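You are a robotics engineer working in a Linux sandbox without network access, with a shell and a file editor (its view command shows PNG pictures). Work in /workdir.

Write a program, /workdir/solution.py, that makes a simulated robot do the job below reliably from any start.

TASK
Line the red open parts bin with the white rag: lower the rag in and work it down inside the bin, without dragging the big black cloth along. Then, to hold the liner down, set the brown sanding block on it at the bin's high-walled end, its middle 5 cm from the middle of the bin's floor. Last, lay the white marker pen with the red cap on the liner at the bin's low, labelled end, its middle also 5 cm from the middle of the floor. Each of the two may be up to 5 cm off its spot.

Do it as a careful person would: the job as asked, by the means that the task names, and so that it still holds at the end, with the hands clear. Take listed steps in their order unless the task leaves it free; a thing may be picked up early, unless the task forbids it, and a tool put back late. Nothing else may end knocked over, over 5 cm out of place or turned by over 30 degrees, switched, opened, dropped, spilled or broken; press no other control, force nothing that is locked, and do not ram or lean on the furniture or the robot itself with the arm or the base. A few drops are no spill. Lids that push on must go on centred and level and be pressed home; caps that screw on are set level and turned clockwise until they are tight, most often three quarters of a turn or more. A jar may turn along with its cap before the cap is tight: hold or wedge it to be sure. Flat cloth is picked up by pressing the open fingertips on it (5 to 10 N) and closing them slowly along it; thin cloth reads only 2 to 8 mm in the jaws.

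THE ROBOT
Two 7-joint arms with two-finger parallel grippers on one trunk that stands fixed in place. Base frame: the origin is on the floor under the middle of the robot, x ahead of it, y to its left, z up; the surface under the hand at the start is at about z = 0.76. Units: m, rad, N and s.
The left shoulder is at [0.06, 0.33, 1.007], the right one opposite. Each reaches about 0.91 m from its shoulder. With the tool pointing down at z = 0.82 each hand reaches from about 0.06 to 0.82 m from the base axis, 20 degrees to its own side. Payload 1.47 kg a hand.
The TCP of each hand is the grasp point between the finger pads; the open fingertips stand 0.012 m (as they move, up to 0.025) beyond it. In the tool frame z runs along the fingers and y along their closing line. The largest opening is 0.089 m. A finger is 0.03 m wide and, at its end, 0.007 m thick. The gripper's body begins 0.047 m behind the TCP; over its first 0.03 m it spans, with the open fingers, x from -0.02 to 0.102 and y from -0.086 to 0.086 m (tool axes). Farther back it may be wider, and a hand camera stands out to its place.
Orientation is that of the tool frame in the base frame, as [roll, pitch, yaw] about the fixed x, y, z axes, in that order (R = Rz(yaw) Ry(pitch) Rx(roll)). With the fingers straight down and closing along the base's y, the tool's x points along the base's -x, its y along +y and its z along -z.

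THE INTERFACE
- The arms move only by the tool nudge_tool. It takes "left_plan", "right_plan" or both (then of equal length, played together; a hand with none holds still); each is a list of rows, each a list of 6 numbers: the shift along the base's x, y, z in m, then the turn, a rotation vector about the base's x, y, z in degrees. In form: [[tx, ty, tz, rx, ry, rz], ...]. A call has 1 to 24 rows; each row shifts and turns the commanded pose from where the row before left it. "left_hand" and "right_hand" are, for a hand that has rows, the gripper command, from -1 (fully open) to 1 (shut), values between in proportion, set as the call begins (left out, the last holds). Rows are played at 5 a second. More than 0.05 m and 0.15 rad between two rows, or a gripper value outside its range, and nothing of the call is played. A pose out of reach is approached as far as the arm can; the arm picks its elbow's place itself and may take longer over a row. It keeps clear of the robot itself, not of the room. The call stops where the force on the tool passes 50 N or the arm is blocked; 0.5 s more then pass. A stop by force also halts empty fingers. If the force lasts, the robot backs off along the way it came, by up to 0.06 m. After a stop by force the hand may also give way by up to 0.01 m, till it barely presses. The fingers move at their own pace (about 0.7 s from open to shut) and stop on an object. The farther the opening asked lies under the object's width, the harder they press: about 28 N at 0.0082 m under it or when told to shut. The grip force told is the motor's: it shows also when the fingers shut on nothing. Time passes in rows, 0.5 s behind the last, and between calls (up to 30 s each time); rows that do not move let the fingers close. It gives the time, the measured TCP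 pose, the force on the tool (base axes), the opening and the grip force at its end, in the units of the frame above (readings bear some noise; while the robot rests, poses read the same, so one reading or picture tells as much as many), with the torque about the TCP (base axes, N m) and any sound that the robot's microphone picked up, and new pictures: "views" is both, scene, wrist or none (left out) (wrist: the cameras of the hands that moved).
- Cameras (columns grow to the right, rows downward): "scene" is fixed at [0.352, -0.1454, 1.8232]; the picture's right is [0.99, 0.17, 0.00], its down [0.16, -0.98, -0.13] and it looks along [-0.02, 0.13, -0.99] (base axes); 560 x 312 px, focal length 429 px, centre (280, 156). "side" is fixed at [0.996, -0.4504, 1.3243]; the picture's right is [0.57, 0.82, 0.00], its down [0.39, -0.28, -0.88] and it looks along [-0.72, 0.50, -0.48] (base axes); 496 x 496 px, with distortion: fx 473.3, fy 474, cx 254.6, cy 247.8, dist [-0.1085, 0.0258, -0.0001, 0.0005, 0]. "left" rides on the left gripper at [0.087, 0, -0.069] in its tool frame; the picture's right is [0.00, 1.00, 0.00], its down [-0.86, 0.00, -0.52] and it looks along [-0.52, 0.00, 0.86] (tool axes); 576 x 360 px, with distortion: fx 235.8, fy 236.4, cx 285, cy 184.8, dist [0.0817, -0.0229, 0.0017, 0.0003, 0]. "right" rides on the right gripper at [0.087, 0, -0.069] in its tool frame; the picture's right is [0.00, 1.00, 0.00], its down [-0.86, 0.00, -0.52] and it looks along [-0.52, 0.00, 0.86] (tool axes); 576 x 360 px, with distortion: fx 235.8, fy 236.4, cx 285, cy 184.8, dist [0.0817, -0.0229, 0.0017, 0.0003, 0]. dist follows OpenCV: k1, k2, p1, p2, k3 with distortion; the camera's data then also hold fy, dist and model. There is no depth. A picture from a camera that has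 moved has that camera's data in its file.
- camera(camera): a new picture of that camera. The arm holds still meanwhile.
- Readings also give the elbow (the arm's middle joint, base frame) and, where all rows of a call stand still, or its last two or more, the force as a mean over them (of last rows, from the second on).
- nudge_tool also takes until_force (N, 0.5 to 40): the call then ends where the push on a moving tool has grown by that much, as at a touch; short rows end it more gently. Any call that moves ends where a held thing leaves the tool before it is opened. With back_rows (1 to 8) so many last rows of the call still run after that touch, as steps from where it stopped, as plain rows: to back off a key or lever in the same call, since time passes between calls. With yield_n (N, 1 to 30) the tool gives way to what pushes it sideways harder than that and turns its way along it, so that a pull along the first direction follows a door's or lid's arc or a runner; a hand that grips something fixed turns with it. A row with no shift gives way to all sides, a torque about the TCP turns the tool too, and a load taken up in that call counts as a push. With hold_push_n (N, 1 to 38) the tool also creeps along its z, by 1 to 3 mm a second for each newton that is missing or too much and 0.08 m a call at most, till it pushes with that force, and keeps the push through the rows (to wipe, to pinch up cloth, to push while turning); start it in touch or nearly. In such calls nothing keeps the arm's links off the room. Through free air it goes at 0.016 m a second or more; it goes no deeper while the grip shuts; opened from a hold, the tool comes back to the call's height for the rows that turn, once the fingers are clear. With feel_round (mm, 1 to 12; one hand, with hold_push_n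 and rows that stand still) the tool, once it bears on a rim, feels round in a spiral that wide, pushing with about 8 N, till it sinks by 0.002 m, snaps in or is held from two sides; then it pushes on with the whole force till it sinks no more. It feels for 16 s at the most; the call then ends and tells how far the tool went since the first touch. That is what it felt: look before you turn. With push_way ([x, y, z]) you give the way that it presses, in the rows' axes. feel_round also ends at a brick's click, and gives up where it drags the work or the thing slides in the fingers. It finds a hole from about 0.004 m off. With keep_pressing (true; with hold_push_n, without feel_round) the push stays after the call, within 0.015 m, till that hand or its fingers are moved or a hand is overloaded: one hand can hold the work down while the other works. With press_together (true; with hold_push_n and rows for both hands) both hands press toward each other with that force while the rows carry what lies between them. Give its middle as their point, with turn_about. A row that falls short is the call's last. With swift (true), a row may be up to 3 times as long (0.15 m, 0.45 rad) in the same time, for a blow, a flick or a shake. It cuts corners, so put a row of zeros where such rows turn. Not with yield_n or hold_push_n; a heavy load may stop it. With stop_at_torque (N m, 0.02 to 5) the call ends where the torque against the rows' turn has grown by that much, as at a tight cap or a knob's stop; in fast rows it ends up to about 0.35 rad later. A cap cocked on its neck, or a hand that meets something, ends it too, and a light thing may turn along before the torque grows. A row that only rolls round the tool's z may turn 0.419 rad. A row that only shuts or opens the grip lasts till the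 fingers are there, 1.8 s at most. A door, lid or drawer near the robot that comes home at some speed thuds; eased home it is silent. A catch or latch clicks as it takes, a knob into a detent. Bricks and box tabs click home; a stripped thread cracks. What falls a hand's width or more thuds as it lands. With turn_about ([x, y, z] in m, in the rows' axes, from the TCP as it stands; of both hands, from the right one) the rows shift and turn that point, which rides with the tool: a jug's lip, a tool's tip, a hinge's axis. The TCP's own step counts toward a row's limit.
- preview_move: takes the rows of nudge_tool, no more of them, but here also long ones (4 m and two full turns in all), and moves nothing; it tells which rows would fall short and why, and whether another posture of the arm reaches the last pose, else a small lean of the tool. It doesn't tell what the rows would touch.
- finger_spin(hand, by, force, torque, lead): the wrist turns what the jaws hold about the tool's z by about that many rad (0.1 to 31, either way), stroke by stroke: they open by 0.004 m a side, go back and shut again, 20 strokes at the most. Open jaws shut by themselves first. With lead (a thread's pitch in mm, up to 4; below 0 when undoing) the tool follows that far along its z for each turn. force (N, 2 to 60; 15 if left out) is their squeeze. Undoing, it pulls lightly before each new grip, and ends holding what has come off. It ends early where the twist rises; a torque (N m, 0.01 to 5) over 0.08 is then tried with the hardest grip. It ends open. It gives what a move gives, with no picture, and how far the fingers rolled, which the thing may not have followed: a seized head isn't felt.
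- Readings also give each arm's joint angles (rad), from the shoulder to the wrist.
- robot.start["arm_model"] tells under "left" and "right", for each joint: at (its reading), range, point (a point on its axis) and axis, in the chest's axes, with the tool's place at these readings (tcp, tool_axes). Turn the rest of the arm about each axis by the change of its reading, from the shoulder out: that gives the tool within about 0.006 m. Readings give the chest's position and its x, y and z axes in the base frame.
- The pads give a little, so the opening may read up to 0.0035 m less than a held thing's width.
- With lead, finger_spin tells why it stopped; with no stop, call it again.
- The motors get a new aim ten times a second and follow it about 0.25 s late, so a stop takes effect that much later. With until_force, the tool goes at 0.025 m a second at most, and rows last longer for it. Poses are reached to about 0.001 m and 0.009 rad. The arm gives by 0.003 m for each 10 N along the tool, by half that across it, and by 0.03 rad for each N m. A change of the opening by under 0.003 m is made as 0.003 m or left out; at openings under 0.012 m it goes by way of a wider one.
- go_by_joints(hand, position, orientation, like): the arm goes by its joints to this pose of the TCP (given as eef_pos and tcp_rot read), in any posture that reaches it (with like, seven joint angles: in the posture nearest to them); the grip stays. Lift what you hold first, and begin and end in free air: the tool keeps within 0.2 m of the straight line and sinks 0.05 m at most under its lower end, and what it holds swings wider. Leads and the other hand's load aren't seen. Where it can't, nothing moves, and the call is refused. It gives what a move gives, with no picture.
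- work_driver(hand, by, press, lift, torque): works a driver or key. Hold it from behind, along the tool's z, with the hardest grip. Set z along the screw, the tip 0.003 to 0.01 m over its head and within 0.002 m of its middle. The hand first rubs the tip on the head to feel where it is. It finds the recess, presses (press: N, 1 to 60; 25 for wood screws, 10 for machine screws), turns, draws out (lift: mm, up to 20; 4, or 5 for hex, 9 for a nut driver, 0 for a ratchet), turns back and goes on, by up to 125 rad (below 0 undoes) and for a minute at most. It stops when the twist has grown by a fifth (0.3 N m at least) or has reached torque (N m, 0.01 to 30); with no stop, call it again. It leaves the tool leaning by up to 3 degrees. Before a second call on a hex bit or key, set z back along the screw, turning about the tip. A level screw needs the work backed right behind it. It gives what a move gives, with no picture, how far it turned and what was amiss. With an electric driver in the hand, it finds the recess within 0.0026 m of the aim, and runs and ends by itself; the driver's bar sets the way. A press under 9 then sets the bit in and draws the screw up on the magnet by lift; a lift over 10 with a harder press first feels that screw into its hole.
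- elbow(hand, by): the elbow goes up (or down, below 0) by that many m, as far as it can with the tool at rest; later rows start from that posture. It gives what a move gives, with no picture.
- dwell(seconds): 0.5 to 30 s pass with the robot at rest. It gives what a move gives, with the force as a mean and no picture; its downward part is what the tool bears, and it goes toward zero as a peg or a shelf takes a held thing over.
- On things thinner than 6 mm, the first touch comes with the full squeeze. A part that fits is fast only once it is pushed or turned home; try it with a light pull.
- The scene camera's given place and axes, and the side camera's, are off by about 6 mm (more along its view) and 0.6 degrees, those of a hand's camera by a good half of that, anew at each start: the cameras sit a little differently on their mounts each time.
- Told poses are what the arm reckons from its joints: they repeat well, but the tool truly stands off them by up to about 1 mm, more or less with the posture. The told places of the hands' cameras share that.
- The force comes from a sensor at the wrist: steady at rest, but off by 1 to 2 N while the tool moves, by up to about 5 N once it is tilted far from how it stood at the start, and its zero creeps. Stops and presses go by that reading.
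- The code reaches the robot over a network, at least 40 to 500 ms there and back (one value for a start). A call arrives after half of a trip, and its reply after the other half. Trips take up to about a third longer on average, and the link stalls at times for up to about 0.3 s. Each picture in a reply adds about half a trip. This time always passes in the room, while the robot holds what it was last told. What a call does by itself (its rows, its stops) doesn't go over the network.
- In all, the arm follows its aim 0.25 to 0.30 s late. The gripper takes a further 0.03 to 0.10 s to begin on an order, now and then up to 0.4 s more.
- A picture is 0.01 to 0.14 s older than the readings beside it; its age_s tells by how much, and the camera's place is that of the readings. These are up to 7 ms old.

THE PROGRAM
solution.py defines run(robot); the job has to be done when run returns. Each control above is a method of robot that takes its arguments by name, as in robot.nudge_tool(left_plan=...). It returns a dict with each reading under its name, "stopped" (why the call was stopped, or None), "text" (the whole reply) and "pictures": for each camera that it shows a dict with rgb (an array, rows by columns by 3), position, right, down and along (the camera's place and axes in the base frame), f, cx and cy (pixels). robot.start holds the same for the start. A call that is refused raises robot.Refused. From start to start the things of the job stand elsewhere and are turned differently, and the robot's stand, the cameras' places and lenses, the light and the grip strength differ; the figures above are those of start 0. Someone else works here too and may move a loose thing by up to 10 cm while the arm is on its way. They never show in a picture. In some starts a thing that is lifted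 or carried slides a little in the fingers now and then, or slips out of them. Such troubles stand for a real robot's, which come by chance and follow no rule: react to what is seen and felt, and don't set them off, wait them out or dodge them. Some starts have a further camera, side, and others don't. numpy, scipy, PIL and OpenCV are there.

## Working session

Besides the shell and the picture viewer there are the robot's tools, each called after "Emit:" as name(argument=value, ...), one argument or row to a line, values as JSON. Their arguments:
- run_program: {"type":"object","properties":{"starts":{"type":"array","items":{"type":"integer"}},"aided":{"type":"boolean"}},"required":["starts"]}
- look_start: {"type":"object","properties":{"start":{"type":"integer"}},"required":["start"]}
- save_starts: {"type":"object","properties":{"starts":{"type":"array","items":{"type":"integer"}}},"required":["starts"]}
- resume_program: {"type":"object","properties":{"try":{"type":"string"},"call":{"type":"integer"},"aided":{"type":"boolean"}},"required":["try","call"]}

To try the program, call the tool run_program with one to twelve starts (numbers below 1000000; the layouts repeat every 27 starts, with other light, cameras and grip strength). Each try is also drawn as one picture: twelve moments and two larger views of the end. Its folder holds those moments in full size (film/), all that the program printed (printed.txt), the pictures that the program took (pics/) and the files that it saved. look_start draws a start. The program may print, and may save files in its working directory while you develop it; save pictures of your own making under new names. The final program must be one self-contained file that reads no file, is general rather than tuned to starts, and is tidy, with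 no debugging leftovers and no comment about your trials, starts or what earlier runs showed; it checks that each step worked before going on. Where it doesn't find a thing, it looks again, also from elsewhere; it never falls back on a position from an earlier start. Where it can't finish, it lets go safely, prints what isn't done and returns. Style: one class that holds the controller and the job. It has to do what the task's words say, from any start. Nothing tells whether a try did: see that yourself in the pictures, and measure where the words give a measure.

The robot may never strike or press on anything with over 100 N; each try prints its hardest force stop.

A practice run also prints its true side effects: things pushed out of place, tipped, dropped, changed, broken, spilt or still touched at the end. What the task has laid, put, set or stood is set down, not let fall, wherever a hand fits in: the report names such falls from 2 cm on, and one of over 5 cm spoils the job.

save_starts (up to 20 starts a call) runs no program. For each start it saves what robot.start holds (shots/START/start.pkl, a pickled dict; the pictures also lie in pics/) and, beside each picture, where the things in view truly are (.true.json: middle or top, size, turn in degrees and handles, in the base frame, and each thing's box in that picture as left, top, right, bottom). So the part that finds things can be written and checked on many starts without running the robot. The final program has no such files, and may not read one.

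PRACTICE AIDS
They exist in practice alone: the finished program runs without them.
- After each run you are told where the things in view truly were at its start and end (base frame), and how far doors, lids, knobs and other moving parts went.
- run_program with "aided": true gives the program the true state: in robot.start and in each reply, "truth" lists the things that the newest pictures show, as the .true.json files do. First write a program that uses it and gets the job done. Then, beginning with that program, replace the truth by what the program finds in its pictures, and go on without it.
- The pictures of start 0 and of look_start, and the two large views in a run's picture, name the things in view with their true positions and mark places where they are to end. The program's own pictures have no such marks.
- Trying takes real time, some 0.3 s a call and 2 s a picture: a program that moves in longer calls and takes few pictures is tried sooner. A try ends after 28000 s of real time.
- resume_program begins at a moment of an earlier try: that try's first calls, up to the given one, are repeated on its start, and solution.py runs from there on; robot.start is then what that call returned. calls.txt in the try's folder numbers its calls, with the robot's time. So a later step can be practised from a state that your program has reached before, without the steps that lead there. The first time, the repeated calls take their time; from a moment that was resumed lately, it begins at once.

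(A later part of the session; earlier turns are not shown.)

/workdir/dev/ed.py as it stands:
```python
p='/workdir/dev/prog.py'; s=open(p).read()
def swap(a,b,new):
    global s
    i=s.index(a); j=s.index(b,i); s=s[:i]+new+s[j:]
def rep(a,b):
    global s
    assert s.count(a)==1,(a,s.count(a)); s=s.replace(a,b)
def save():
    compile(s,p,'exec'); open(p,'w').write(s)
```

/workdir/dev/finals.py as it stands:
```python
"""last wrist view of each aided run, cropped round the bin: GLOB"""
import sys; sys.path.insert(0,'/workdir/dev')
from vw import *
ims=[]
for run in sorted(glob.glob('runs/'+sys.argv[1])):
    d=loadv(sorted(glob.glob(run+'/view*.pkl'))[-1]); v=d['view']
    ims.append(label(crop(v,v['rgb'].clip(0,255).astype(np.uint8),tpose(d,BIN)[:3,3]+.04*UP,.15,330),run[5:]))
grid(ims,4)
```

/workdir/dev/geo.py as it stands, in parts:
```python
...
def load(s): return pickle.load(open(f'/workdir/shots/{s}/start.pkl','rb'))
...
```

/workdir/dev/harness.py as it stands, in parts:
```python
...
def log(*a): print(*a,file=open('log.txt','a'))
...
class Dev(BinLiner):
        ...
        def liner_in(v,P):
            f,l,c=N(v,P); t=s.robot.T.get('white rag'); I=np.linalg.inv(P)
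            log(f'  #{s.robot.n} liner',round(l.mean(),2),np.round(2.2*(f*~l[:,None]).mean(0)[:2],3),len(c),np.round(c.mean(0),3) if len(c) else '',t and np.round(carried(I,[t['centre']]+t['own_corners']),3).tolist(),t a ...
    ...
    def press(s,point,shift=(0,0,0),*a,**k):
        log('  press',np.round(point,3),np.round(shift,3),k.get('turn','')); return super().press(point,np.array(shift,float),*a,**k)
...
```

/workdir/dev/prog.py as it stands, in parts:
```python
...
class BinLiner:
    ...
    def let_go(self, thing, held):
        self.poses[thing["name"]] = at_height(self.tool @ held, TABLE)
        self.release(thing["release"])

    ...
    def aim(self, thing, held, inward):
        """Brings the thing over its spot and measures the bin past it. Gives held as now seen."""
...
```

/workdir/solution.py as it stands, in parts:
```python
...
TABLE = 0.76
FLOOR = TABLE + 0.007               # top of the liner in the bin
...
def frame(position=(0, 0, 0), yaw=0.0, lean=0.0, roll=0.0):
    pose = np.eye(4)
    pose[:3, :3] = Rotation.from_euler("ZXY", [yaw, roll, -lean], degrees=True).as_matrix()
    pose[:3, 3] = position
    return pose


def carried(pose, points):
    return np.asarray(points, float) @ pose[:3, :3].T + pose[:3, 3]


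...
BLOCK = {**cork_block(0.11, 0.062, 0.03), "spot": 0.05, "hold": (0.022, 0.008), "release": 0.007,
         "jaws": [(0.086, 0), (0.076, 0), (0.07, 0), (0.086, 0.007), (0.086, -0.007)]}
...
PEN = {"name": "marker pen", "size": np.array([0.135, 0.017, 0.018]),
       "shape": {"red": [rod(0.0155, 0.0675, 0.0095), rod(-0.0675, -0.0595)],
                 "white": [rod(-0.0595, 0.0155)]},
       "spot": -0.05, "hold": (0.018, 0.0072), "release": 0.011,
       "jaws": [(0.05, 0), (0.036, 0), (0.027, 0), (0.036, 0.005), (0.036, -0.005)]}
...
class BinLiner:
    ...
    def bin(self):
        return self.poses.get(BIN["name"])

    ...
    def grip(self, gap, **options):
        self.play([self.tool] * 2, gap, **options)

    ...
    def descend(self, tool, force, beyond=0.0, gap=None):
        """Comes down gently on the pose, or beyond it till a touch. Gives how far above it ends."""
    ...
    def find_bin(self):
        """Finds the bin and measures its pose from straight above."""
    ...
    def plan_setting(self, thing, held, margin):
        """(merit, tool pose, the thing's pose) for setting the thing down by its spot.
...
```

View /workdir/dev/m.png

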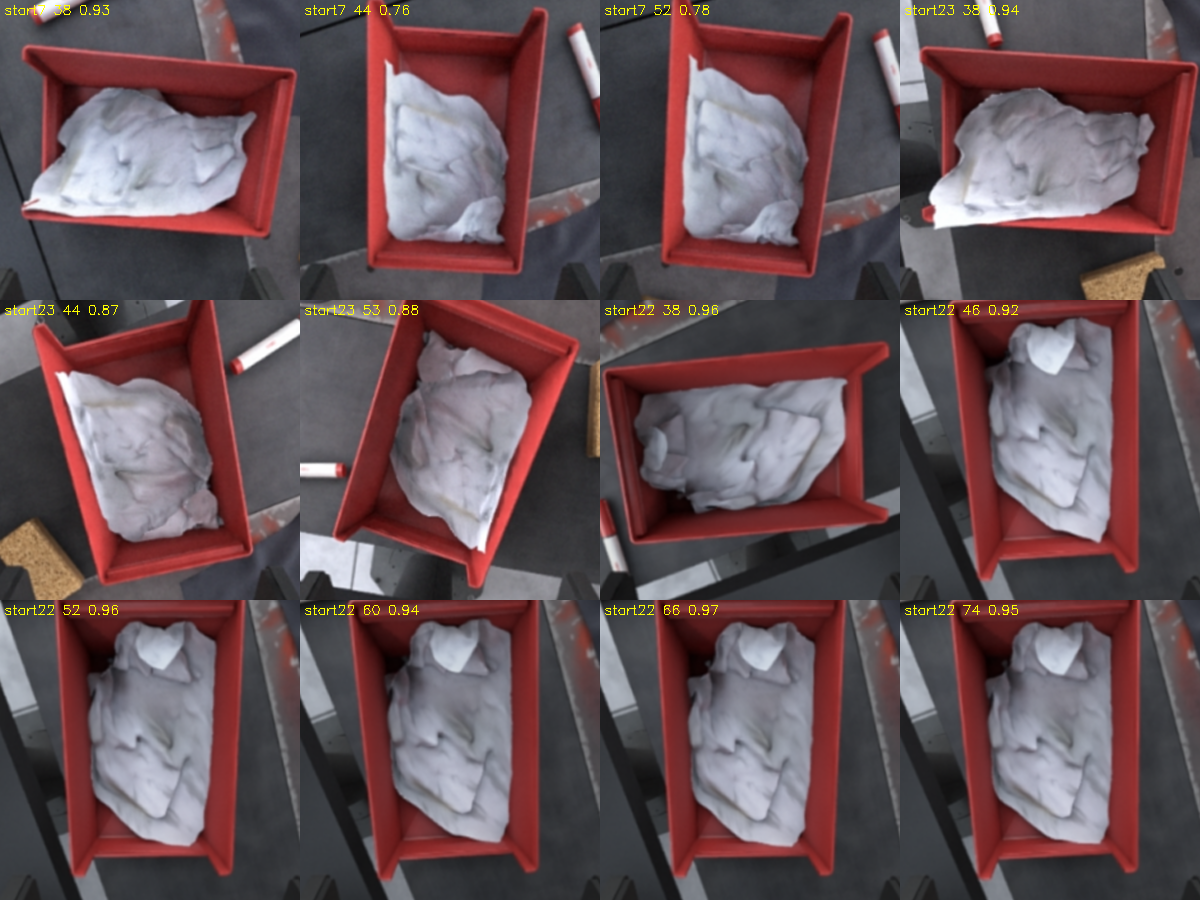

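```bash
cd /workdir; python - <<'E'
import sys; sys.path.insert(0,'dev')
import ed
ed.swap('''        spreads, pressed = 2, False''','''        print("A part of the rag''','''        strokes, pressed = 0, False
        for _ in range(10):
            self.find_bin()
            floor, lined, crossing = liner_in(self.view, self.bin)
            if lined.mean() < 0.2:
                return False
            shift = 2.2 * (floor * ~lined[:, None]).mean(axis=0) * (1, 1, 0)
            if len(crossing) > 2:
                shift = -0.4 * crossing.mean(axis=0) * (1, 1, 0)
            elif strokes >= 2 or np.linalg.norm(shift) < 0.012:
                if pressed:
                    return True
                for thing in (PEN, BLOCK):
                    self.press(carried(self.bin, (0, thing["spot"], FLOOR - TABLE)))
                pressed = True
                continue
            shift = np.clip(shift, (-0.02, -0.06, 0), (0.02, 0.06, 0))
            start = floor[lined][np.argmin(np.linalg.norm(floor[lined] + shift / 2, axis=1))]
            self.press(carried(self.bin, start), self.bin[:3, :3] @ shift)
            strokes, pressed = strokes + 1, False
''')
ed.save()
E
cat > dev/stub_drop.py <<'E'
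import sys; sys.path.insert(0,'/workdir/dev')
from harness import *
B,P=BLOCK['name'],PEN['name']
TESTS={3:{B:(0,0,.18),P:(0,0,.18)},10:{B:(0,0,.08),P:(0,0,.08)},12:{B:(0,-.06,.18),P:(.02,.04,.18)},14:{B:(.03,0,.18)},17:{P:(-.03,0,.18)}}
class Dropper(Dev):
    todo={}
    def set_down(s,thing,held):
        if thing['name'] in s.todo:
            d=s.todo.pop(thing['name']); held=s.aim(thing,held,-.005)
            s.descend(frame(s.bin[:3,:3]@d)@s.plan_setting(thing,held,-.005),3.5); log('  DROP',thing['name']); print('TEST DROP',thing['name'],d)
            s.grip(s.gap+.006); s.let_go(thing,held); return False
        return super().set_down(thing,held)
def run(robot):
    d=Dropper(robot)
    for n,t in TESTS.items():
        st=pickle.load(open(f'/workdir/shots/{n}/start.pkl','rb'))
        if np.allclose(st['left_eef_pos'],robot.start['left_eef_pos'],atol=1e-3) and np.allclose(st['right_eef_pos'],robot.start['right_eef_pos'],atol=1e-3): d.todo=dict(t)
    d.run()
E
python - <<'E'
import pickle
for n in (3,10,12,14,17,7,23,11,8,2,6,15):
    s=pickle.load(open(f'/workdir/shots/{n}/start.pkl','rb')); print(n,s['left_eef_pos'],s['right_eef_pos'])
E
python -c "import sys; sys.path.insert(0,'dev'); import stub_drop"; cp dev/stub_drop.py solution.py
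```

```text
3 [0.3821, 0.0876, 1.1057] [0.3509, -0.1743, 1.176]
10 [0.3787, 0.0991, 1.102] [0.3409, -0.1923, 1.1555]
12 [0.3607, 0.1525, 1.136] [0.3646, -0.1436, 1.1002]
14 [0.3562, 0.1616, 1.0969] [0.3632, -0.1466, 1.1008]
17 [0.3706, 0.1253, 1.1987] [0.332, -0.2072, 1.1673]
7 [0.3572, 0.1605, 1.1035] [0.3661, -0.1389, 1.1046]
23 [0.3512, 0.1735, 1.1449] [0.3716, -0.1232, 1.1889]
11 [0.3283, 0.2133, 1.2042] [0.3642, -0.1438, 1.1337]
8 [0.3763, 0.1082, 1.1232] [0.3363, -0.2016, 1.154]
2 [0.3594, 0.1561, 1.2042] [0.3642, -0.144, 1.1301]
6 [0.3601, 0.1533, 1.1772] [0.3401, -0.1946, 1.1716]
15 [0.3882, 0.0488, 1.0759] [0.3595, -0.2912, 1.1207]
```

Emit:
run_program(
  starts=[3,10,12,14,17,7,23,11,8,2],
  aided=true,
)

```text
start 3: the program ran to its end; ended at 651 s after 335 calls; force stops 0; side effects: sanding block was dropped, not set down; marker was dropped, not set down; sanding block was let fall 17 cm into its place; marker pen was let fall 18 cm into its place; picture: runs/036_start3/film.png
truly, at the start (base frame, m): white rag middle [0.728, -0.035, 0.771], its own corners [[0.571, -0.034, 0.762], [0.65, -0.093, 0.761], [0.902, -0.116, 0.761], [0.785, 0.069, 0.761]], 90% lying open; red parts bin middle [0.394, -0.058, 0.822], turned -79.0 degrees; sanding block middle [0.432, -0.225, 0.775], turned -157.0 degrees; reject bin top [0.394, -0.058, 0.764], turned -79.0 degrees; marker pen middle [0.29, 0.161, 0.769], turned 67.0 degrees
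truly, at the end (base frame, m): white rag middle [0.427, -0.043, 0.78], its own corners [[0.447, -0.001, 0.815], [0.467, -0.063, 0.775], [0.297, -0.145, 0.797], [0.376, -0.014, 0.801]], 59% lying open; red parts bin middle [0.394, -0.058, 0.823], turned -79.0 degrees; sanding block middle [0.426, -0.049, 0.783], turned -125.0 degrees; reject bin top [0.394, -0.058, 0.764], turned -79.0 degrees; marker pen middle [0.335, -0.065, 0.773], turned 59.0 degrees; sander lever middle [0.63, -0.421, 0.867], turned to -11.0 degrees (shut -11.0, open 1.0)
truly, parts that move: sander lever turns from -11 (shut) to 1 (open) degrees: -11 at the start, -11 to -11 on the way, -11 at the end; sander pad turns from 0 (shut) to 360 (open) degrees: -0 at the start, -0 to -0 on the way, -0 at the end
TEST DROP sanding block (0, 0, 0.18)
The sanding block fell onto its spot and could not be set down anew.
TEST DROP marker pen (0, 0, 0.18)
The marker pen is set down 1.0 cm from its spot.

start 10: the program ran to its end; ended at 586 s after 300 calls; force stops 0; side effects: sanding block was dropped, not set down; marker was dropped, not set down; sanding block was let fall 7 cm into its place; marker pen was let fall 6 cm into its place; picture: runs/036_start10/film.png
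truly, at the start (base frame, m): white rag middle [0.778, -0.085, 0.771], its own corners [[0.621, -0.084, 0.762], [0.7, -0.143, 0.761], [0.952, -0.166, 0.761], [0.835, 0.019, 0.761]], 90% lying open; red parts bin middle [0.452, -0.1, 0.822], turned 169.0 degrees; sanding block middle [0.49, -0.408, 0.775], turned -147.0 degrees; reject bin top [0.452, -0.1, 0.764], turned 169.0 degrees; marker pen middle [0.421, 0.145, 0.769], turned -147.0 degrees
truly, at the end (base frame, m): white rag middle [0.456, -0.136, 0.78], its own corners [[0.441, -0.185, 0.791], [0.395, -0.184, 0.809], [0.409, 0.019, 0.783], [0.495, -0.115, 0.809]], 61% lying open; red parts bin middle [0.452, -0.1, 0.823], turned 169.0 degrees; sanding block middle [0.45, -0.142, 0.782], turned -55.0 degrees; reject bin top [0.452, -0.1, 0.764], turned 169.0 degrees; marker pen middle [0.471, -0.042, 0.775], turned -49.0 degrees; sander lever middle [0.68, -0.471, 0.867], turned to -11.0 degrees (shut -11.0, open 1.0)
truly, parts that move: sander lever turns from -11 (shut) to 1 (open) degrees: -11 at the start, -11 to -11 on the way, -11 at the end; sander pad turns from 0 (shut) to 360 (open) degrees: -0 at the start, -0 to -0 on the way, -0 at the end; blow gun trigger turns from 0 (shut) to 15 (open) degrees: -0 at the start, -0 to -0 on the way, -0 at the end
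TEST DROP sanding block (0, 0, 0.08)
The sanding block is set down 1.1 cm from its spot.
TEST DROP marker pen (0, 0, 0.08)
Stopped, as the marker pen is nowhere to be seen. Not done: laying the pen on the liner.

start 12: the program ran to its end; ended at 510 s after 301 calls; force stops 0; side effects: sanding block was dropped, not set down; sanding block was let fall 16 cm into its place; picture: runs/036_start12/film.png
truly, at the start (base frame, m): white rag middle [0.728, -0.035, 0.771], its own corners [[0.571, -0.034, 0.762], [0.65, -0.093, 0.761], [0.902, -0.116, 0.761], [0.785, 0.069, 0.761]], 90% lying open; red parts bin middle [0.326, -0.002, 0.822], turned -87.0 degrees; sanding block middle [0.44, -0.198, 0.775], turned 69.0 degrees; reject bin top [0.326, -0.002, 0.764], turned -87.0 degrees; marker pen middle [0.29, 0.186, 0.769], turned -28.0 degrees; sander lever middle [0.63, -0.421, 0.867], turned to -11.0 degrees (shut -11.0, open 1.0)
truly, at the end (base frame, m): white rag middle [0.363, 0.005, 0.788], its own corners [[0.413, 0.013, 0.868], [0.432, -0.044, 0.812], [0.218, -0.064, 0.808], [0.328, 0.049, 0.778]], 59% lying open; red parts bin middle [0.326, -0.001, 0.823], turned -87.0 degrees; sanding block middle [0.29, 0.004, 0.785], turned 52.0 degrees; reject bin top [0.326, -0.001, 0.764], turned -87.0 degrees; marker pen middle [0.29, 0.186, 0.769], turned -28.0 degrees; sander lever middle [0.63, -0.421, 0.867], turned to -11.0 degrees (shut -11.0, open 1.0); air sander middle [0.63, -0.434, 0.818], turned -90.0 degrees
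truly, parts that move: sander lever turns from -11 (shut) to 1 (open) degrees: -11 at the start, -11 to -11 on the way, -11 at the end; sander pad turns from 0 (shut) to 360 (open) degrees: -0 at the start, -0 to -0 on the way, -0 at the end
TEST DROP sanding block (0, -0.06, 0.18)
Stopped, as the sanding block won't come onto its spot. Not done: setting the block on the liner, laying the pen on the liner.

start 14: the program ran to its end; ended at 321 s after 162 calls; force stops 0; side effects: sanding block was dropped, not set down; sanding block was let fall 18 cm into its place; picture: runs/036_start14/film.png
truly, at the start (base frame, m): white rag middle [0.778, 0.015, 0.771], its own corners [[0.621, 0.016, 0.762], [0.7, -0.043, 0.761], [0.952, -0.066, 0.761], [0.835, 0.119, 0.761]], 90% lying open; red parts bin middle [0.452, 0.032, 0.822], turned -71.0 degrees; sanding block middle [0.477, -0.159, 0.775], turned 84.0 degrees; reject bin top [0.452, 0.032, 0.764], turned -71.0 degrees; marker pen middle [0.379, 0.34, 0.769], turned -113.0 degrees
truly, at the end (base frame, m): white rag middle [0.495, 0.053, 0.789], its own corners [[0.512, 0.059, 0.841], [0.566, 0.015, 0.812], [0.368, -0.065, 0.775], [0.452, 0.083, 0.818]], 60% lying open; red parts bin middle [0.452, 0.033, 0.823], turned -71.0 degrees; sanding block middle [0.499, 0.044, 0.783], turned -79.0 degrees; reject bin top [0.452, 0.033, 0.764], turned -71.0 degrees; marker pen middle [0.404, 0.017, 0.775], turned -120.0 degrees
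truly, parts that move: sander lever turns from -11 (shut) to 1 (open) degrees: -11 at the start, -11 to -11 on the way, -11 at the end; sander pad turns from 0 (shut) to 360 (open) degrees: -0 at the start, -0 to -0 on the way, -0 at the end
TEST DROP sanding block (0.03, 0, 0.18)
The sanding block fell onto its spot and could not be set down anew.
The marker pen is set down 0.2 cm from its spot.

start 17: the program ran to its end; ended at 397 s after 180 calls; force stops 0; side effects: marker was dropped, not set down; marker pen was let fall 18 cm into its place; picture: runs/036_start17/film.png
truly, at the start (base frame, m): white rag middle [0.728, -0.035, 0.771], its own corners [[0.571, -0.034, 0.762], [0.65, -0.093, 0.761], [0.902, -0.116, 0.761], [0.785, 0.069, 0.761]], 90% lying open; red parts bin middle [0.404, -0.046, 0.822], turned -138.0 degrees; sanding block middle [0.437, -0.279, 0.775], turned -71.0 degrees; reject bin top [0.404, -0.046, 0.764], turned -138.0 degrees; marker pen middle [0.333, 0.122, 0.769], turned 2.0 degrees
truly, at the end (base frame, m): white rag middle [0.36, 0.046, 0.829], its own corners [[0.289, 0.15, 0.845], [0.34, 0.099, 0.827], [0.424, -0.07, 0.78], [0.382, 0.012, 0.871]], 31% lying open; red parts bin middle [0.399, -0.052, 0.822], turned -136.0 degrees; sanding block middle [0.374, -0.079, 0.779], turned 135.0 degrees; reject bin top [0.399, -0.052, 0.764], turned -136.0 degrees; marker pen middle [0.375, -0.017, 0.776], turned -21.0 degrees; sander lever middle [0.63, -0.421, 0.867], turned to -11.0 degrees (shut -11.0, open 1.0); air sander middle [0.63, -0.434, 0.818], turned -90.0 degrees
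truly, parts that move: sander lever turns from -11 (shut) to 1 (open) degrees: -11 at the start, -11 to -11 on the way, -11 at the end; sander pad turns from 0 (shut) to 360 (open) degrees: -0 at the start, -0 to -0 on the way, -0 at the end
The sanding block is set down 1.0 cm from its spot.
TEST DROP marker pen (-0.03, 0, 0.18)
The marker pen is set down 1.4 cm from its spot.

start 7: the program ran to its end; ended at 232 s after 117 calls; force stops 0; side effects: none; picture: runs/036_start7/film.png
truly, at the start (base frame, m): white rag middle [0.678, 0.015, 0.771], its own corners [[0.521, 0.016, 0.762], [0.6, -0.043, 0.761], [0.852, -0.066, 0.761], [0.735, 0.119, 0.761]], 90% lying open; red parts bin middle [0.348, 0.018, 0.822], turned -111.0 degrees; sanding block middle [0.58, -0.19, 0.775], turned -34.0 degrees; reject bin top [0.348, 0.018, 0.764], turned -111.0 degrees; marker pen middle [0.329, 0.208, 0.769], turned 9.0 degrees; sander lever middle [0.58, -0.371, 0.867], turned to -11.0 degrees (shut -11.0, open 1.0); air sander middle [0.58, -0.384, 0.818], turned -90.0 degrees
truly, at the end (base frame, m): white rag middle [0.365, 0.009, 0.772], its own corners [[0.309, 0.032, 0.769], [0.366, -0.045, 0.771], [0.226, 0.001, 0.793], [0.398, 0.073, 0.771]], 52% lying open; red parts bin middle [0.348, 0.018, 0.823], turned -111.0 degrees; sanding block middle [0.39, 0.006, 0.788], turned 26.0 degrees; reject bin top [0.348, 0.018, 0.764], turned -111.0 degrees; marker pen middle [0.307, 0.043, 0.775], turned 27.0 degrees; sander lever middle [0.58, -0.371, 0.867], turned to -11.0 degrees (shut -11.0, open 1.0); air sander middle [0.58, -0.384, 0.818], turned -90.0 degrees; sanded steel tube middle [0.62, 0.5, 0.798], turned -14.0 degrees
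truly, parts that move: sander lever turns from -11 (shut) to 1 (open) degrees: -11 at the start, -11 to -11 on the way, -11 at the end; sander pad turns from 0 (shut) to 360 (open) degrees: -0 at the start, -0 to -0 on the way, -0 at the end
The sanding block is set down 0.7 cm from its spot.
The marker pen is set down 1.2 cm from its spot.

start 23: the program ran to its end; ended at 321 s after 177 calls; force stops 0; side effects: none; picture: runs/036_start23/film.png
truly, at the start (base frame, m): white rag middle [0.778, -0.035, 0.771], its own corners [[0.621, -0.034, 0.762], [0.7, -0.093, 0.761], [0.952, -0.116, 0.761], [0.835, 0.069, 0.761]], 90% lying open; red parts bin middle [0.41, -0.006, 0.822], turned -100.0 degrees; sanding block middle [0.503, -0.198, 0.775], turned 13.0 degrees; reject bin top [0.41, -0.006, 0.764], turned -100.0 degrees; marker pen middle [0.359, 0.191, 0.769], turned 100.0 degrees
truly, at the end (base frame, m): white rag middle [0.442, -0.011, 0.778], its own corners [[0.483, 0.016, 0.768], [0.495, -0.057, 0.802], [0.289, -0.047, 0.81], [0.397, 0.042, 0.824]], 58% lying open; red parts bin middle [0.41, -0.007, 0.823], turned -100.0 degrees; sanding block middle [0.447, -0.012, 0.783], turned 38.0 degrees; reject bin top [0.41, -0.007, 0.764], turned -100.0 degrees; marker pen middle [0.355, -0.007, 0.776], turned 33.0 degrees
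truly, parts that move: sander lever turns from -11 (shut) to 1 (open) degrees: -11 at the start, -11 to -11 on the way, -11 at the end; sander pad turns from 0 (shut) to 360 (open) degrees: -0 at the start, -0 to -0 on the way, -0 at the end
The sanding block is set down 1.1 cm from its spot.
The marker pen is set down 0.8 cm from its spot.

start 11: the program ran to its end; ended at 257 s after 138 calls; force stops 0; side effects: none; picture: runs/036_start11/film.png
truly, at the start (base frame, m): white rag middle [0.728, -0.035, 0.771], its own corners [[0.571, -0.034, 0.762], [0.65, -0.093, 0.761], [0.902, -0.116, 0.761], [0.785, 0.069, 0.761]], 90% lying open; red parts bin middle [0.397, 0.092, 0.822], turned 2.0 degrees; sanding block middle [0.549, -0.236, 0.775], turned 20.0 degrees; reject bin top [0.397, 0.092, 0.764], turned 2.0 degrees; marker pen middle [0.463, 0.301, 0.769], turned -85.0 degrees
truly, at the end (base frame, m): white rag middle [0.38, 0.135, 0.791], its own corners [[0.367, 0.15, 0.846], [0.429, 0.202, 0.799], [0.464, -0.01, 0.798], [0.35, 0.082, 0.832]], 59% lying open; red parts bin middle [0.397, 0.092, 0.823], turned 2.0 degrees; sanding block middle [0.4, 0.136, 0.783], turned 44.0 degrees; reject bin top [0.397, 0.092, 0.764], turned 2.0 degrees; marker pen middle [0.393, 0.042, 0.776], turned -131.0 degrees; sander lever middle [0.63, -0.421, 0.867], turned to -11.0 degrees (shut -11.0, open 1.0)
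truly, parts that move: sander lever turns from -11 (shut) to 1 (open) degrees: -11 at the start, -11 to -11 on the way, -11 at the end; sander pad turns from 0 (shut) to 360 (open) degrees: -0 at the start, -0 to -0 on the way, -0 at the end; blow gun trigger turns from 0 (shut) to 15 (open) degrees: -0 at the start, -0 to -0 on the way, -0 at the end
The sanding block is set down 0.7 cm from its spot.
The marker pen is set down 0.7 cm from its spot.

start 8: the program ran to its end; ended at 332 s after 168 calls; force stops 0; side effects: none; picture: runs/036_start8/film.png
truly, at the start (base frame, m): white rag middle [0.678, -0.035, 0.771], its own corners [[0.521, -0.034, 0.762], [0.6, -0.093, 0.761], [0.852, -0.116, 0.761], [0.735, 0.069, 0.761]], 90% lying open; red parts bin middle [0.277, -0.014, 0.822], turned 3.0 degrees; sanding block middle [0.327, -0.377, 0.775], turned 40.0 degrees; reject bin top [0.277, -0.014, 0.764], turned 3.0 degrees; marker pen middle [0.254, 0.206, 0.769], turned 175.0 degrees; sander lever middle [0.58, -0.421, 0.867], turned to -11.0 degrees (shut -11.0, open 1.0)
truly, at the end (base frame, m): white rag middle [0.271, 0.02, 0.776], its own corners [[0.224, 0.055, 0.77], [0.297, 0.077, 0.796], [0.345, -0.121, 0.817], [0.208, -0.032, 0.787]], 59% lying open; red parts bin middle [0.276, -0.012, 0.823], turned 3.0 degrees; sanding block middle [0.271, 0.028, 0.784], turned 141.0 degrees; reject bin top [0.276, -0.012, 0.764], turned 3.0 degrees; marker pen middle [0.283, -0.061, 0.775], turned -44.0 degrees; sander lever middle [0.58, -0.421, 0.867], turned to -11.0 degrees (shut -11.0, open 1.0); air sander middle [0.58, -0.434, 0.818], turned -90.0 degrees; sanded steel tube middle [0.62, 0.45, 0.798], turned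 -14.0 degrees
truly, parts that move: sander lever turns from -11 (shut) to 1 (open) degrees: -11 at the start, -11 to -11 on the way, -11 at the end; sander pad turns from 0 (shut) to 360 (open) degrees: -0 at the start, -0 to -0 on the way, -0 at the end; blow gun trigger turns from 0 (shut) to 15 (open) degrees: -0 at the start, -0 to -0 on the way, -0 at the end
The sanding block is set down 0.9 cm from its spot.
The marker pen is set down 0.7 cm from its spot.

start 2: the program ran to its end; ended at 344 s after 181 calls; force stops 0; side effects: none; picture: runs/036_start2/film.png
truly, at the start (base frame, m): white rag middle [0.728, -0.035, 0.771], its own corners [[0.571, -0.034, 0.762], [0.65, -0.093, 0.761], [0.902, -0.116, 0.761], [0.785, 0.069, 0.761]], 90% lying open; red parts bin middle [0.414, 0.066, 0.822], turned -18.0 degrees; sanding block middle [0.456, -0.193, 0.775], turned 7.0 degrees; reject bin top [0.414, 0.066, 0.764], turned -18.0 degrees; marker pen middle [0.446, 0.3, 0.769], turned -93.0 degrees
truly, at the end (base frame, m): white rag middle [0.422, 0.095, 0.781], its own corners [[0.407, 0.136, 0.831], [0.485, 0.159, 0.791], [0.448, -0.06, 0.828], [0.363, 0.051, 0.8]], 62% lying open; red parts bin middle [0.414, 0.066, 0.823], turned -18.0 degrees; sanding block middle [0.43, 0.103, 0.782], turned 25.0 degrees; reject bin top [0.414, 0.066, 0.764], turned -18.0 degrees; marker pen middle [0.388, 0.022, 0.775], turned -148.0 degrees; sander lever middle [0.63, -0.421, 0.867], turned to -11.0 degrees (shut -11.0, open 1.0)
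truly, parts that move: sander lever turns from -11 (shut) to 1 (open) degrees: -11 at the start, -11 to -11 on the way, -11 at the end; sander pad turns from 0 (shut) to 360 (open) degrees: -0 at the start, -0 to -0 on the way, -0 at the end
The sanding block is set down 1.1 cm from its spot.
The marker pen is set down 1.1 cm from its spot.
```

```bash
cd /workdir; cp dev/prog.py dev/prog_v4.py; cp dev/prog.py solution.py; cat > /tmp/dl.sh <<'E'
awk '/DROP/{f=1} f' runs/$1/log.txt | grep -v "see red bin\|None$\|in_fingers\|=-1.00" | grep "STOP\|truth\|best\|press\|=1.00\|see .*err\|DROP\|liner" | cut -c1-135 | sed 's/sanding block/blk/; s/marker pen/pen/; s/ J7 [-0-9.]*//' | sed -n "$2"
E
echo == 17; sh /tmp/dl.sh 036_start17 1,60p; echo == 14; sh /tmp/dl.sh 036_start14 1,14p;  echo == 12; sh /tmp/dl.sh 036_start12 1,36p; python dev/finals.py '036_*'
```

```text
== 17
  DROP pen
  truth pen [0.399, 0.015, 0.957] 3.0 -> [0.361, -0.001, 0.779] -151.0 113
  #102 see pen [ 0.361 -0.     0.767] err [-0.4  0.5 -3. ] 0.9 tilt 113 [1.   0.75 0.  ] sc 1113
  #104 see pen [ 0.36  -0.001  0.767] err [-0.6  0.4 -3. ] 1.2 tilt 113 [1.   0.75 0.  ] sc 1130
  press [0.359 0.002 0.785] [-0.003 -0.016  0.   ] -30
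  best 1 0.0003 [120.  10.   0.] tw 168
#106 t=289.2/1834 l n=21 until=3.00 [0.352, 0.013, 0.807] F [0.1, 0.1, -0.5] gap 0.0301 STOP row 21 (left hand): force by as muc
  truth pen [0.36, -0.004, 0.776] -152.0 -> [0.354, -0.022, 0.775] 180.0 74
  #110 see pen [ 0.353 -0.016  0.767] err [-2.2  0.8  0. ] 2.2 tilt 91 [1.  0.7 0. ] sc 1036
  best 5 0.0162 [-174.   20.    0.] tw -123
  #113 see pen [ 0.353 -0.016  0.767] err [-2.1  0.6  0. ] 2.0 tilt 91 [1.   0.68 0.  ] sc 1388
#116 t=323.5/2054 l n=2 left_=1.00 [0.343, -0.017, 0.798] F [0.7, -0.3, -0.2] gap 0.0173 
  truth blk [0.427, -0.072, 0.782] 175.0 -> [0.375, -0.073, 0.781] 137.0 177
  truth pen [0.355, -0.015, 0.775] -173.0 -> [0.355, -0.015, 0.957] -173.0 97
  best 1 0.0035 [ 1. 20.  0.] tw 37
  truth pen [0.355, -0.015, 0.957] -173.0 -> [0.331, 0.118, 0.957] -5.0 98
  truth pen [0.332, 0.122, 0.958] 2.0 -> [0.331, 0.122, 0.783] 2.0 98
#122 t=344.1/2398 l n=4 until=3.50 [0.344, 0.122, 0.799] F [-0.2, -0.2, 1.4] gap 0.0173 STOP row 3 (left hand): force by as much
  #126 see pen [0.33  0.125 0.76 ] err [ 0.2 -0.8 -8. ] 1.0 tilt 96 [1.   0.69 0.  ] sc 991
  best 5 0.0147 [-0. 20.  0.] tw 36
  #128 see pen [0.328 0.126 0.76 ] err [-1.8  0.1 -8. ] 1.0 tilt 96 [1.   0.72 0.01] sc 1375
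#130 t=363.3/2506 l n=22 until=4.00 [0.338, 0.13, 0.795] F [-0.3, 0.3, 2.0] gap 0.0355 STOP row 22 (left hand): force by as much
#131 t=364.8/2538 l n=2 left_=1.00 [0.338, 0.131, 0.795] F [-0.5, 0.6, 3.0] gap 0.0189 
  truth pen [0.328, 0.13, 0.781] 0.0 -> [0.329, 0.131, 0.965] 0.0 75
  best 63 0.0042 [ 1. 20.  0.] tw 47
#134 t=371.6/2687 l n=6 [0.377, -0.005, 0.98] F [-0.3, 0.2, -0.4] gap 0.0189 STOP row 6 (left hand): the held thing left the too
  truth pen [0.329, 0.131, 0.965] 0.0 -> [0.368, -0.006, 0.965] 1.0 75
  best 58 0.0043 [ 1. 20.  0.] tw 47
  truth pen [0.369, -0.005, 0.965] 1.0 -> [0.368, -0.006, 0.79] 1.0 75
#138 t=384.4/2964 l n=3 until=3.50 [0.378, -0.005, 0.798] F [0.0, 0.0, 1.2] gap 0.0189 STOP row 3 (left hand): force by as much 
  truth pen [0.368, -0.01, 0.78] 2.0 -> [0.375, -0.017, 0.776] -21.0 4
  #142 see pen [ 0.376 -0.016  0.767] err [1.4 1.4 0. ] -1.8 tilt 4 [1.   0.69 0.04] sc 1075
== 14
  DROP blk
  truth blk [0.504, 0.023, 0.961] 66.0 -> [0.499, 0.044, 0.783] -79.0 175
  #64 see blk [0.499 0.043 0.767] err [ 0.5 -1.2 -1. ] 0.9 tilt 175 [1.   0.82 0.  ] sc 2832
  press [0.499 0.043 0.797] [-0.006  0.002  0.   ] 45
  press [0.499 0.043 0.797] [-0.019  0.006  0.   ] -30
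  press [0.499 0.043 0.797] [-0.011  0.004  0.   ] -30
  press [0.499 0.043 0.797] [-0.019  0.006  0.   ] 45
  press [0.499 0.043 0.797] [-0.006 -0.001  0.   ] 45
  press [0.499 0.043 0.797] [-0.004  0.004  0.   ] -30
  press [0.499 0.043 0.797] [-0.004  0.004  0.   ] 45
  press [0.499 0.043 0.797] [-0.02  -0.004  0.   ] 45
  press [0.499 0.043 0.797] [-0.034 -0.007  0.   ] -30
  press [0.499 0.043 0.797] [-0.012 -0.002  0.   ] -30
  press [0.499 0.043 0.797] [-0.012 -0.002  0.   ] 45
== 12
  DROP blk
  truth blk [0.31, 0.006, 0.957] 50.0 -> [0.311, 0.001, 0.787] 43.0 4
  #86 see blk [0.311 0.003 0.767] err [-0.2  1.9 -5. ] -0.3 tilt 4 [1.   0.95 0.  ] sc 3988
  best 1 0.0153 [43. 20.  0.] tw -10
  #88 see blk [0.31  0.002 0.767] err [-0.8  1.2 -5. ] -0.1 tilt 4 [1.   0.95 0.  ] sc 5232
  #88 see blk END [0.324 0.016 0.767] err [13.3 15.5 35. ] 0.6 tilt 4 [1.   1.   0.33] sc 3876
#91 t=200.0/1350 r n=2 right=1.00 [0.321, 0.012, 0.795] F [-0.3, -0.3, 0.4] gap 0.0624 
  #96 see blk [0.311 0.004 0.767] err [-0.2  1.6 -5. ] 0.6 tilt 3 [1.   0.95 0.  ] sc 3722
  best 1 0.0150 [44. 20.  0.] tw -9
  #98 see blk [0.31  0.002 0.767] err [-1.1 -0.2 -5. ] -0.5 tilt 3 [1.   0.95 0.  ] sc 5197
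  #98 see blk END [0.326 0.017 0.767] err [14.5 15.  35. ] 1.0 tilt 3 [1.   1.   0.32] sc 3901
#101 t=218.0/1436 r n=2 right=1.00 [0.322, 0.012, 0.794] F [0.0, 0.4, 0.6] gap 0.0621 
  #106 see blk [0.311 0.003 0.767] err [-0.3  2.1 -5. ] 1.0 tilt 3 [1.   0.95 0.01] sc 3714
  best 1 0.0153 [43. 20.  0.] tw -10
  #108 see blk [0.31  0.002 0.767] err [-0.5  1.  -5. ] 0.6 tilt 3 [1.   0.95 0.  ] sc 5202
  #108 see blk END [0.321 0.02  0.767] err [10.4 19.4 35. ] 1.6 tilt 3 [1.   1.   0.33] sc 3869
#111 t=236.5/1521 r n=2 right=1.00 [0.322, 0.012, 0.795] F [0.1, 0.0, -0.1] gap 0.0624 
  #116 see blk [0.311 0.003 0.767] err [ 0.5  2.  -5. ] -0.1 tilt 3 [1.   0.95 0.  ] sc 3724
  press [0.311 0.003 0.797] [-0.006  0.002  0.   ] 15
  best 6 0.0058 [-48.  10.  -0.] tw -99
#118 t=254.0/1595 r n=19 until=3.00 [0.319, -0.005, 0.826] F [0.2, 0.7, 1.5] gap 0.0301 STOP row 18 (right hand): force by as mu
  #122 see blk [0.306 0.004 0.767] err [-0.4  2.2 -4. ] -0.5 tilt 3 [1.   0.95 0.  ] sc 3645
  best 2 0.0167 [46. 20. -0.] tw -8
  #124 see blk [0.305 0.003 0.767] err [-1.4  0.6 -4. ] -0.6 tilt 3 [1.   0.95 0.  ] sc 5211
  #124 see blk END [0.317 0.022 0.767] err [10.6 19.8 36. ] 0.2 tilt 3 [1.   1.   0.32] sc 3932
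#127 t=274.1/1678 r n=2 right=1.00 [0.316, 0.013, 0.795] F [0.1, 0.3, 0.3] gap 0.0621 
  #132 see blk [0.306 0.003 0.767] err [ 0.3  1.2 -4. ] 0.5 tilt 3 [1.   0.95 0.  ] sc 3682
  best 3 0.0191 [46. 20.  0.] tw -7
  #134 see blk [0.305 0.003 0.767] err [-1.3  1.  -4. ] -0.4 tilt 3 [1.   0.95 0.  ] sc 5162
  #134 see blk END [0.319 0.02  0.767] err [13.  17.9 36. ] 0.0 tilt 3 [1.   1.   0.32] sc 3876
#137 t=292.0/1754 r n=2 right=1.00 [0.316, 0.013, 0.794] F [0.2, 0.3, 0.3] gap 0.0621 
  #142 see blk [0.306 0.005 0.767] err [-0.2  1.5 -4. ] -0.9 tilt 3 [1.   0.95 0.  ] sc 3728
  best 2 0.0165 [45. 20.  0.] tw -8
  #144 see blk [0.305 0.004 0.767] err [-1.  1. -4.] -0.7 tilt 3 [1.   0.94 0.  ] sc 5122
  #144 see blk END [0.318 0.02  0.767] err [12.  16.6 36. ] -0.4 tilt 3 [1.   1.   0.32] sc 3892
#147 t=310.6/1825 r n=2 right=1.00 [0.316, 0.014, 0.794] F [-0.1, 0.3, 0.2] gap 0.0621 
```

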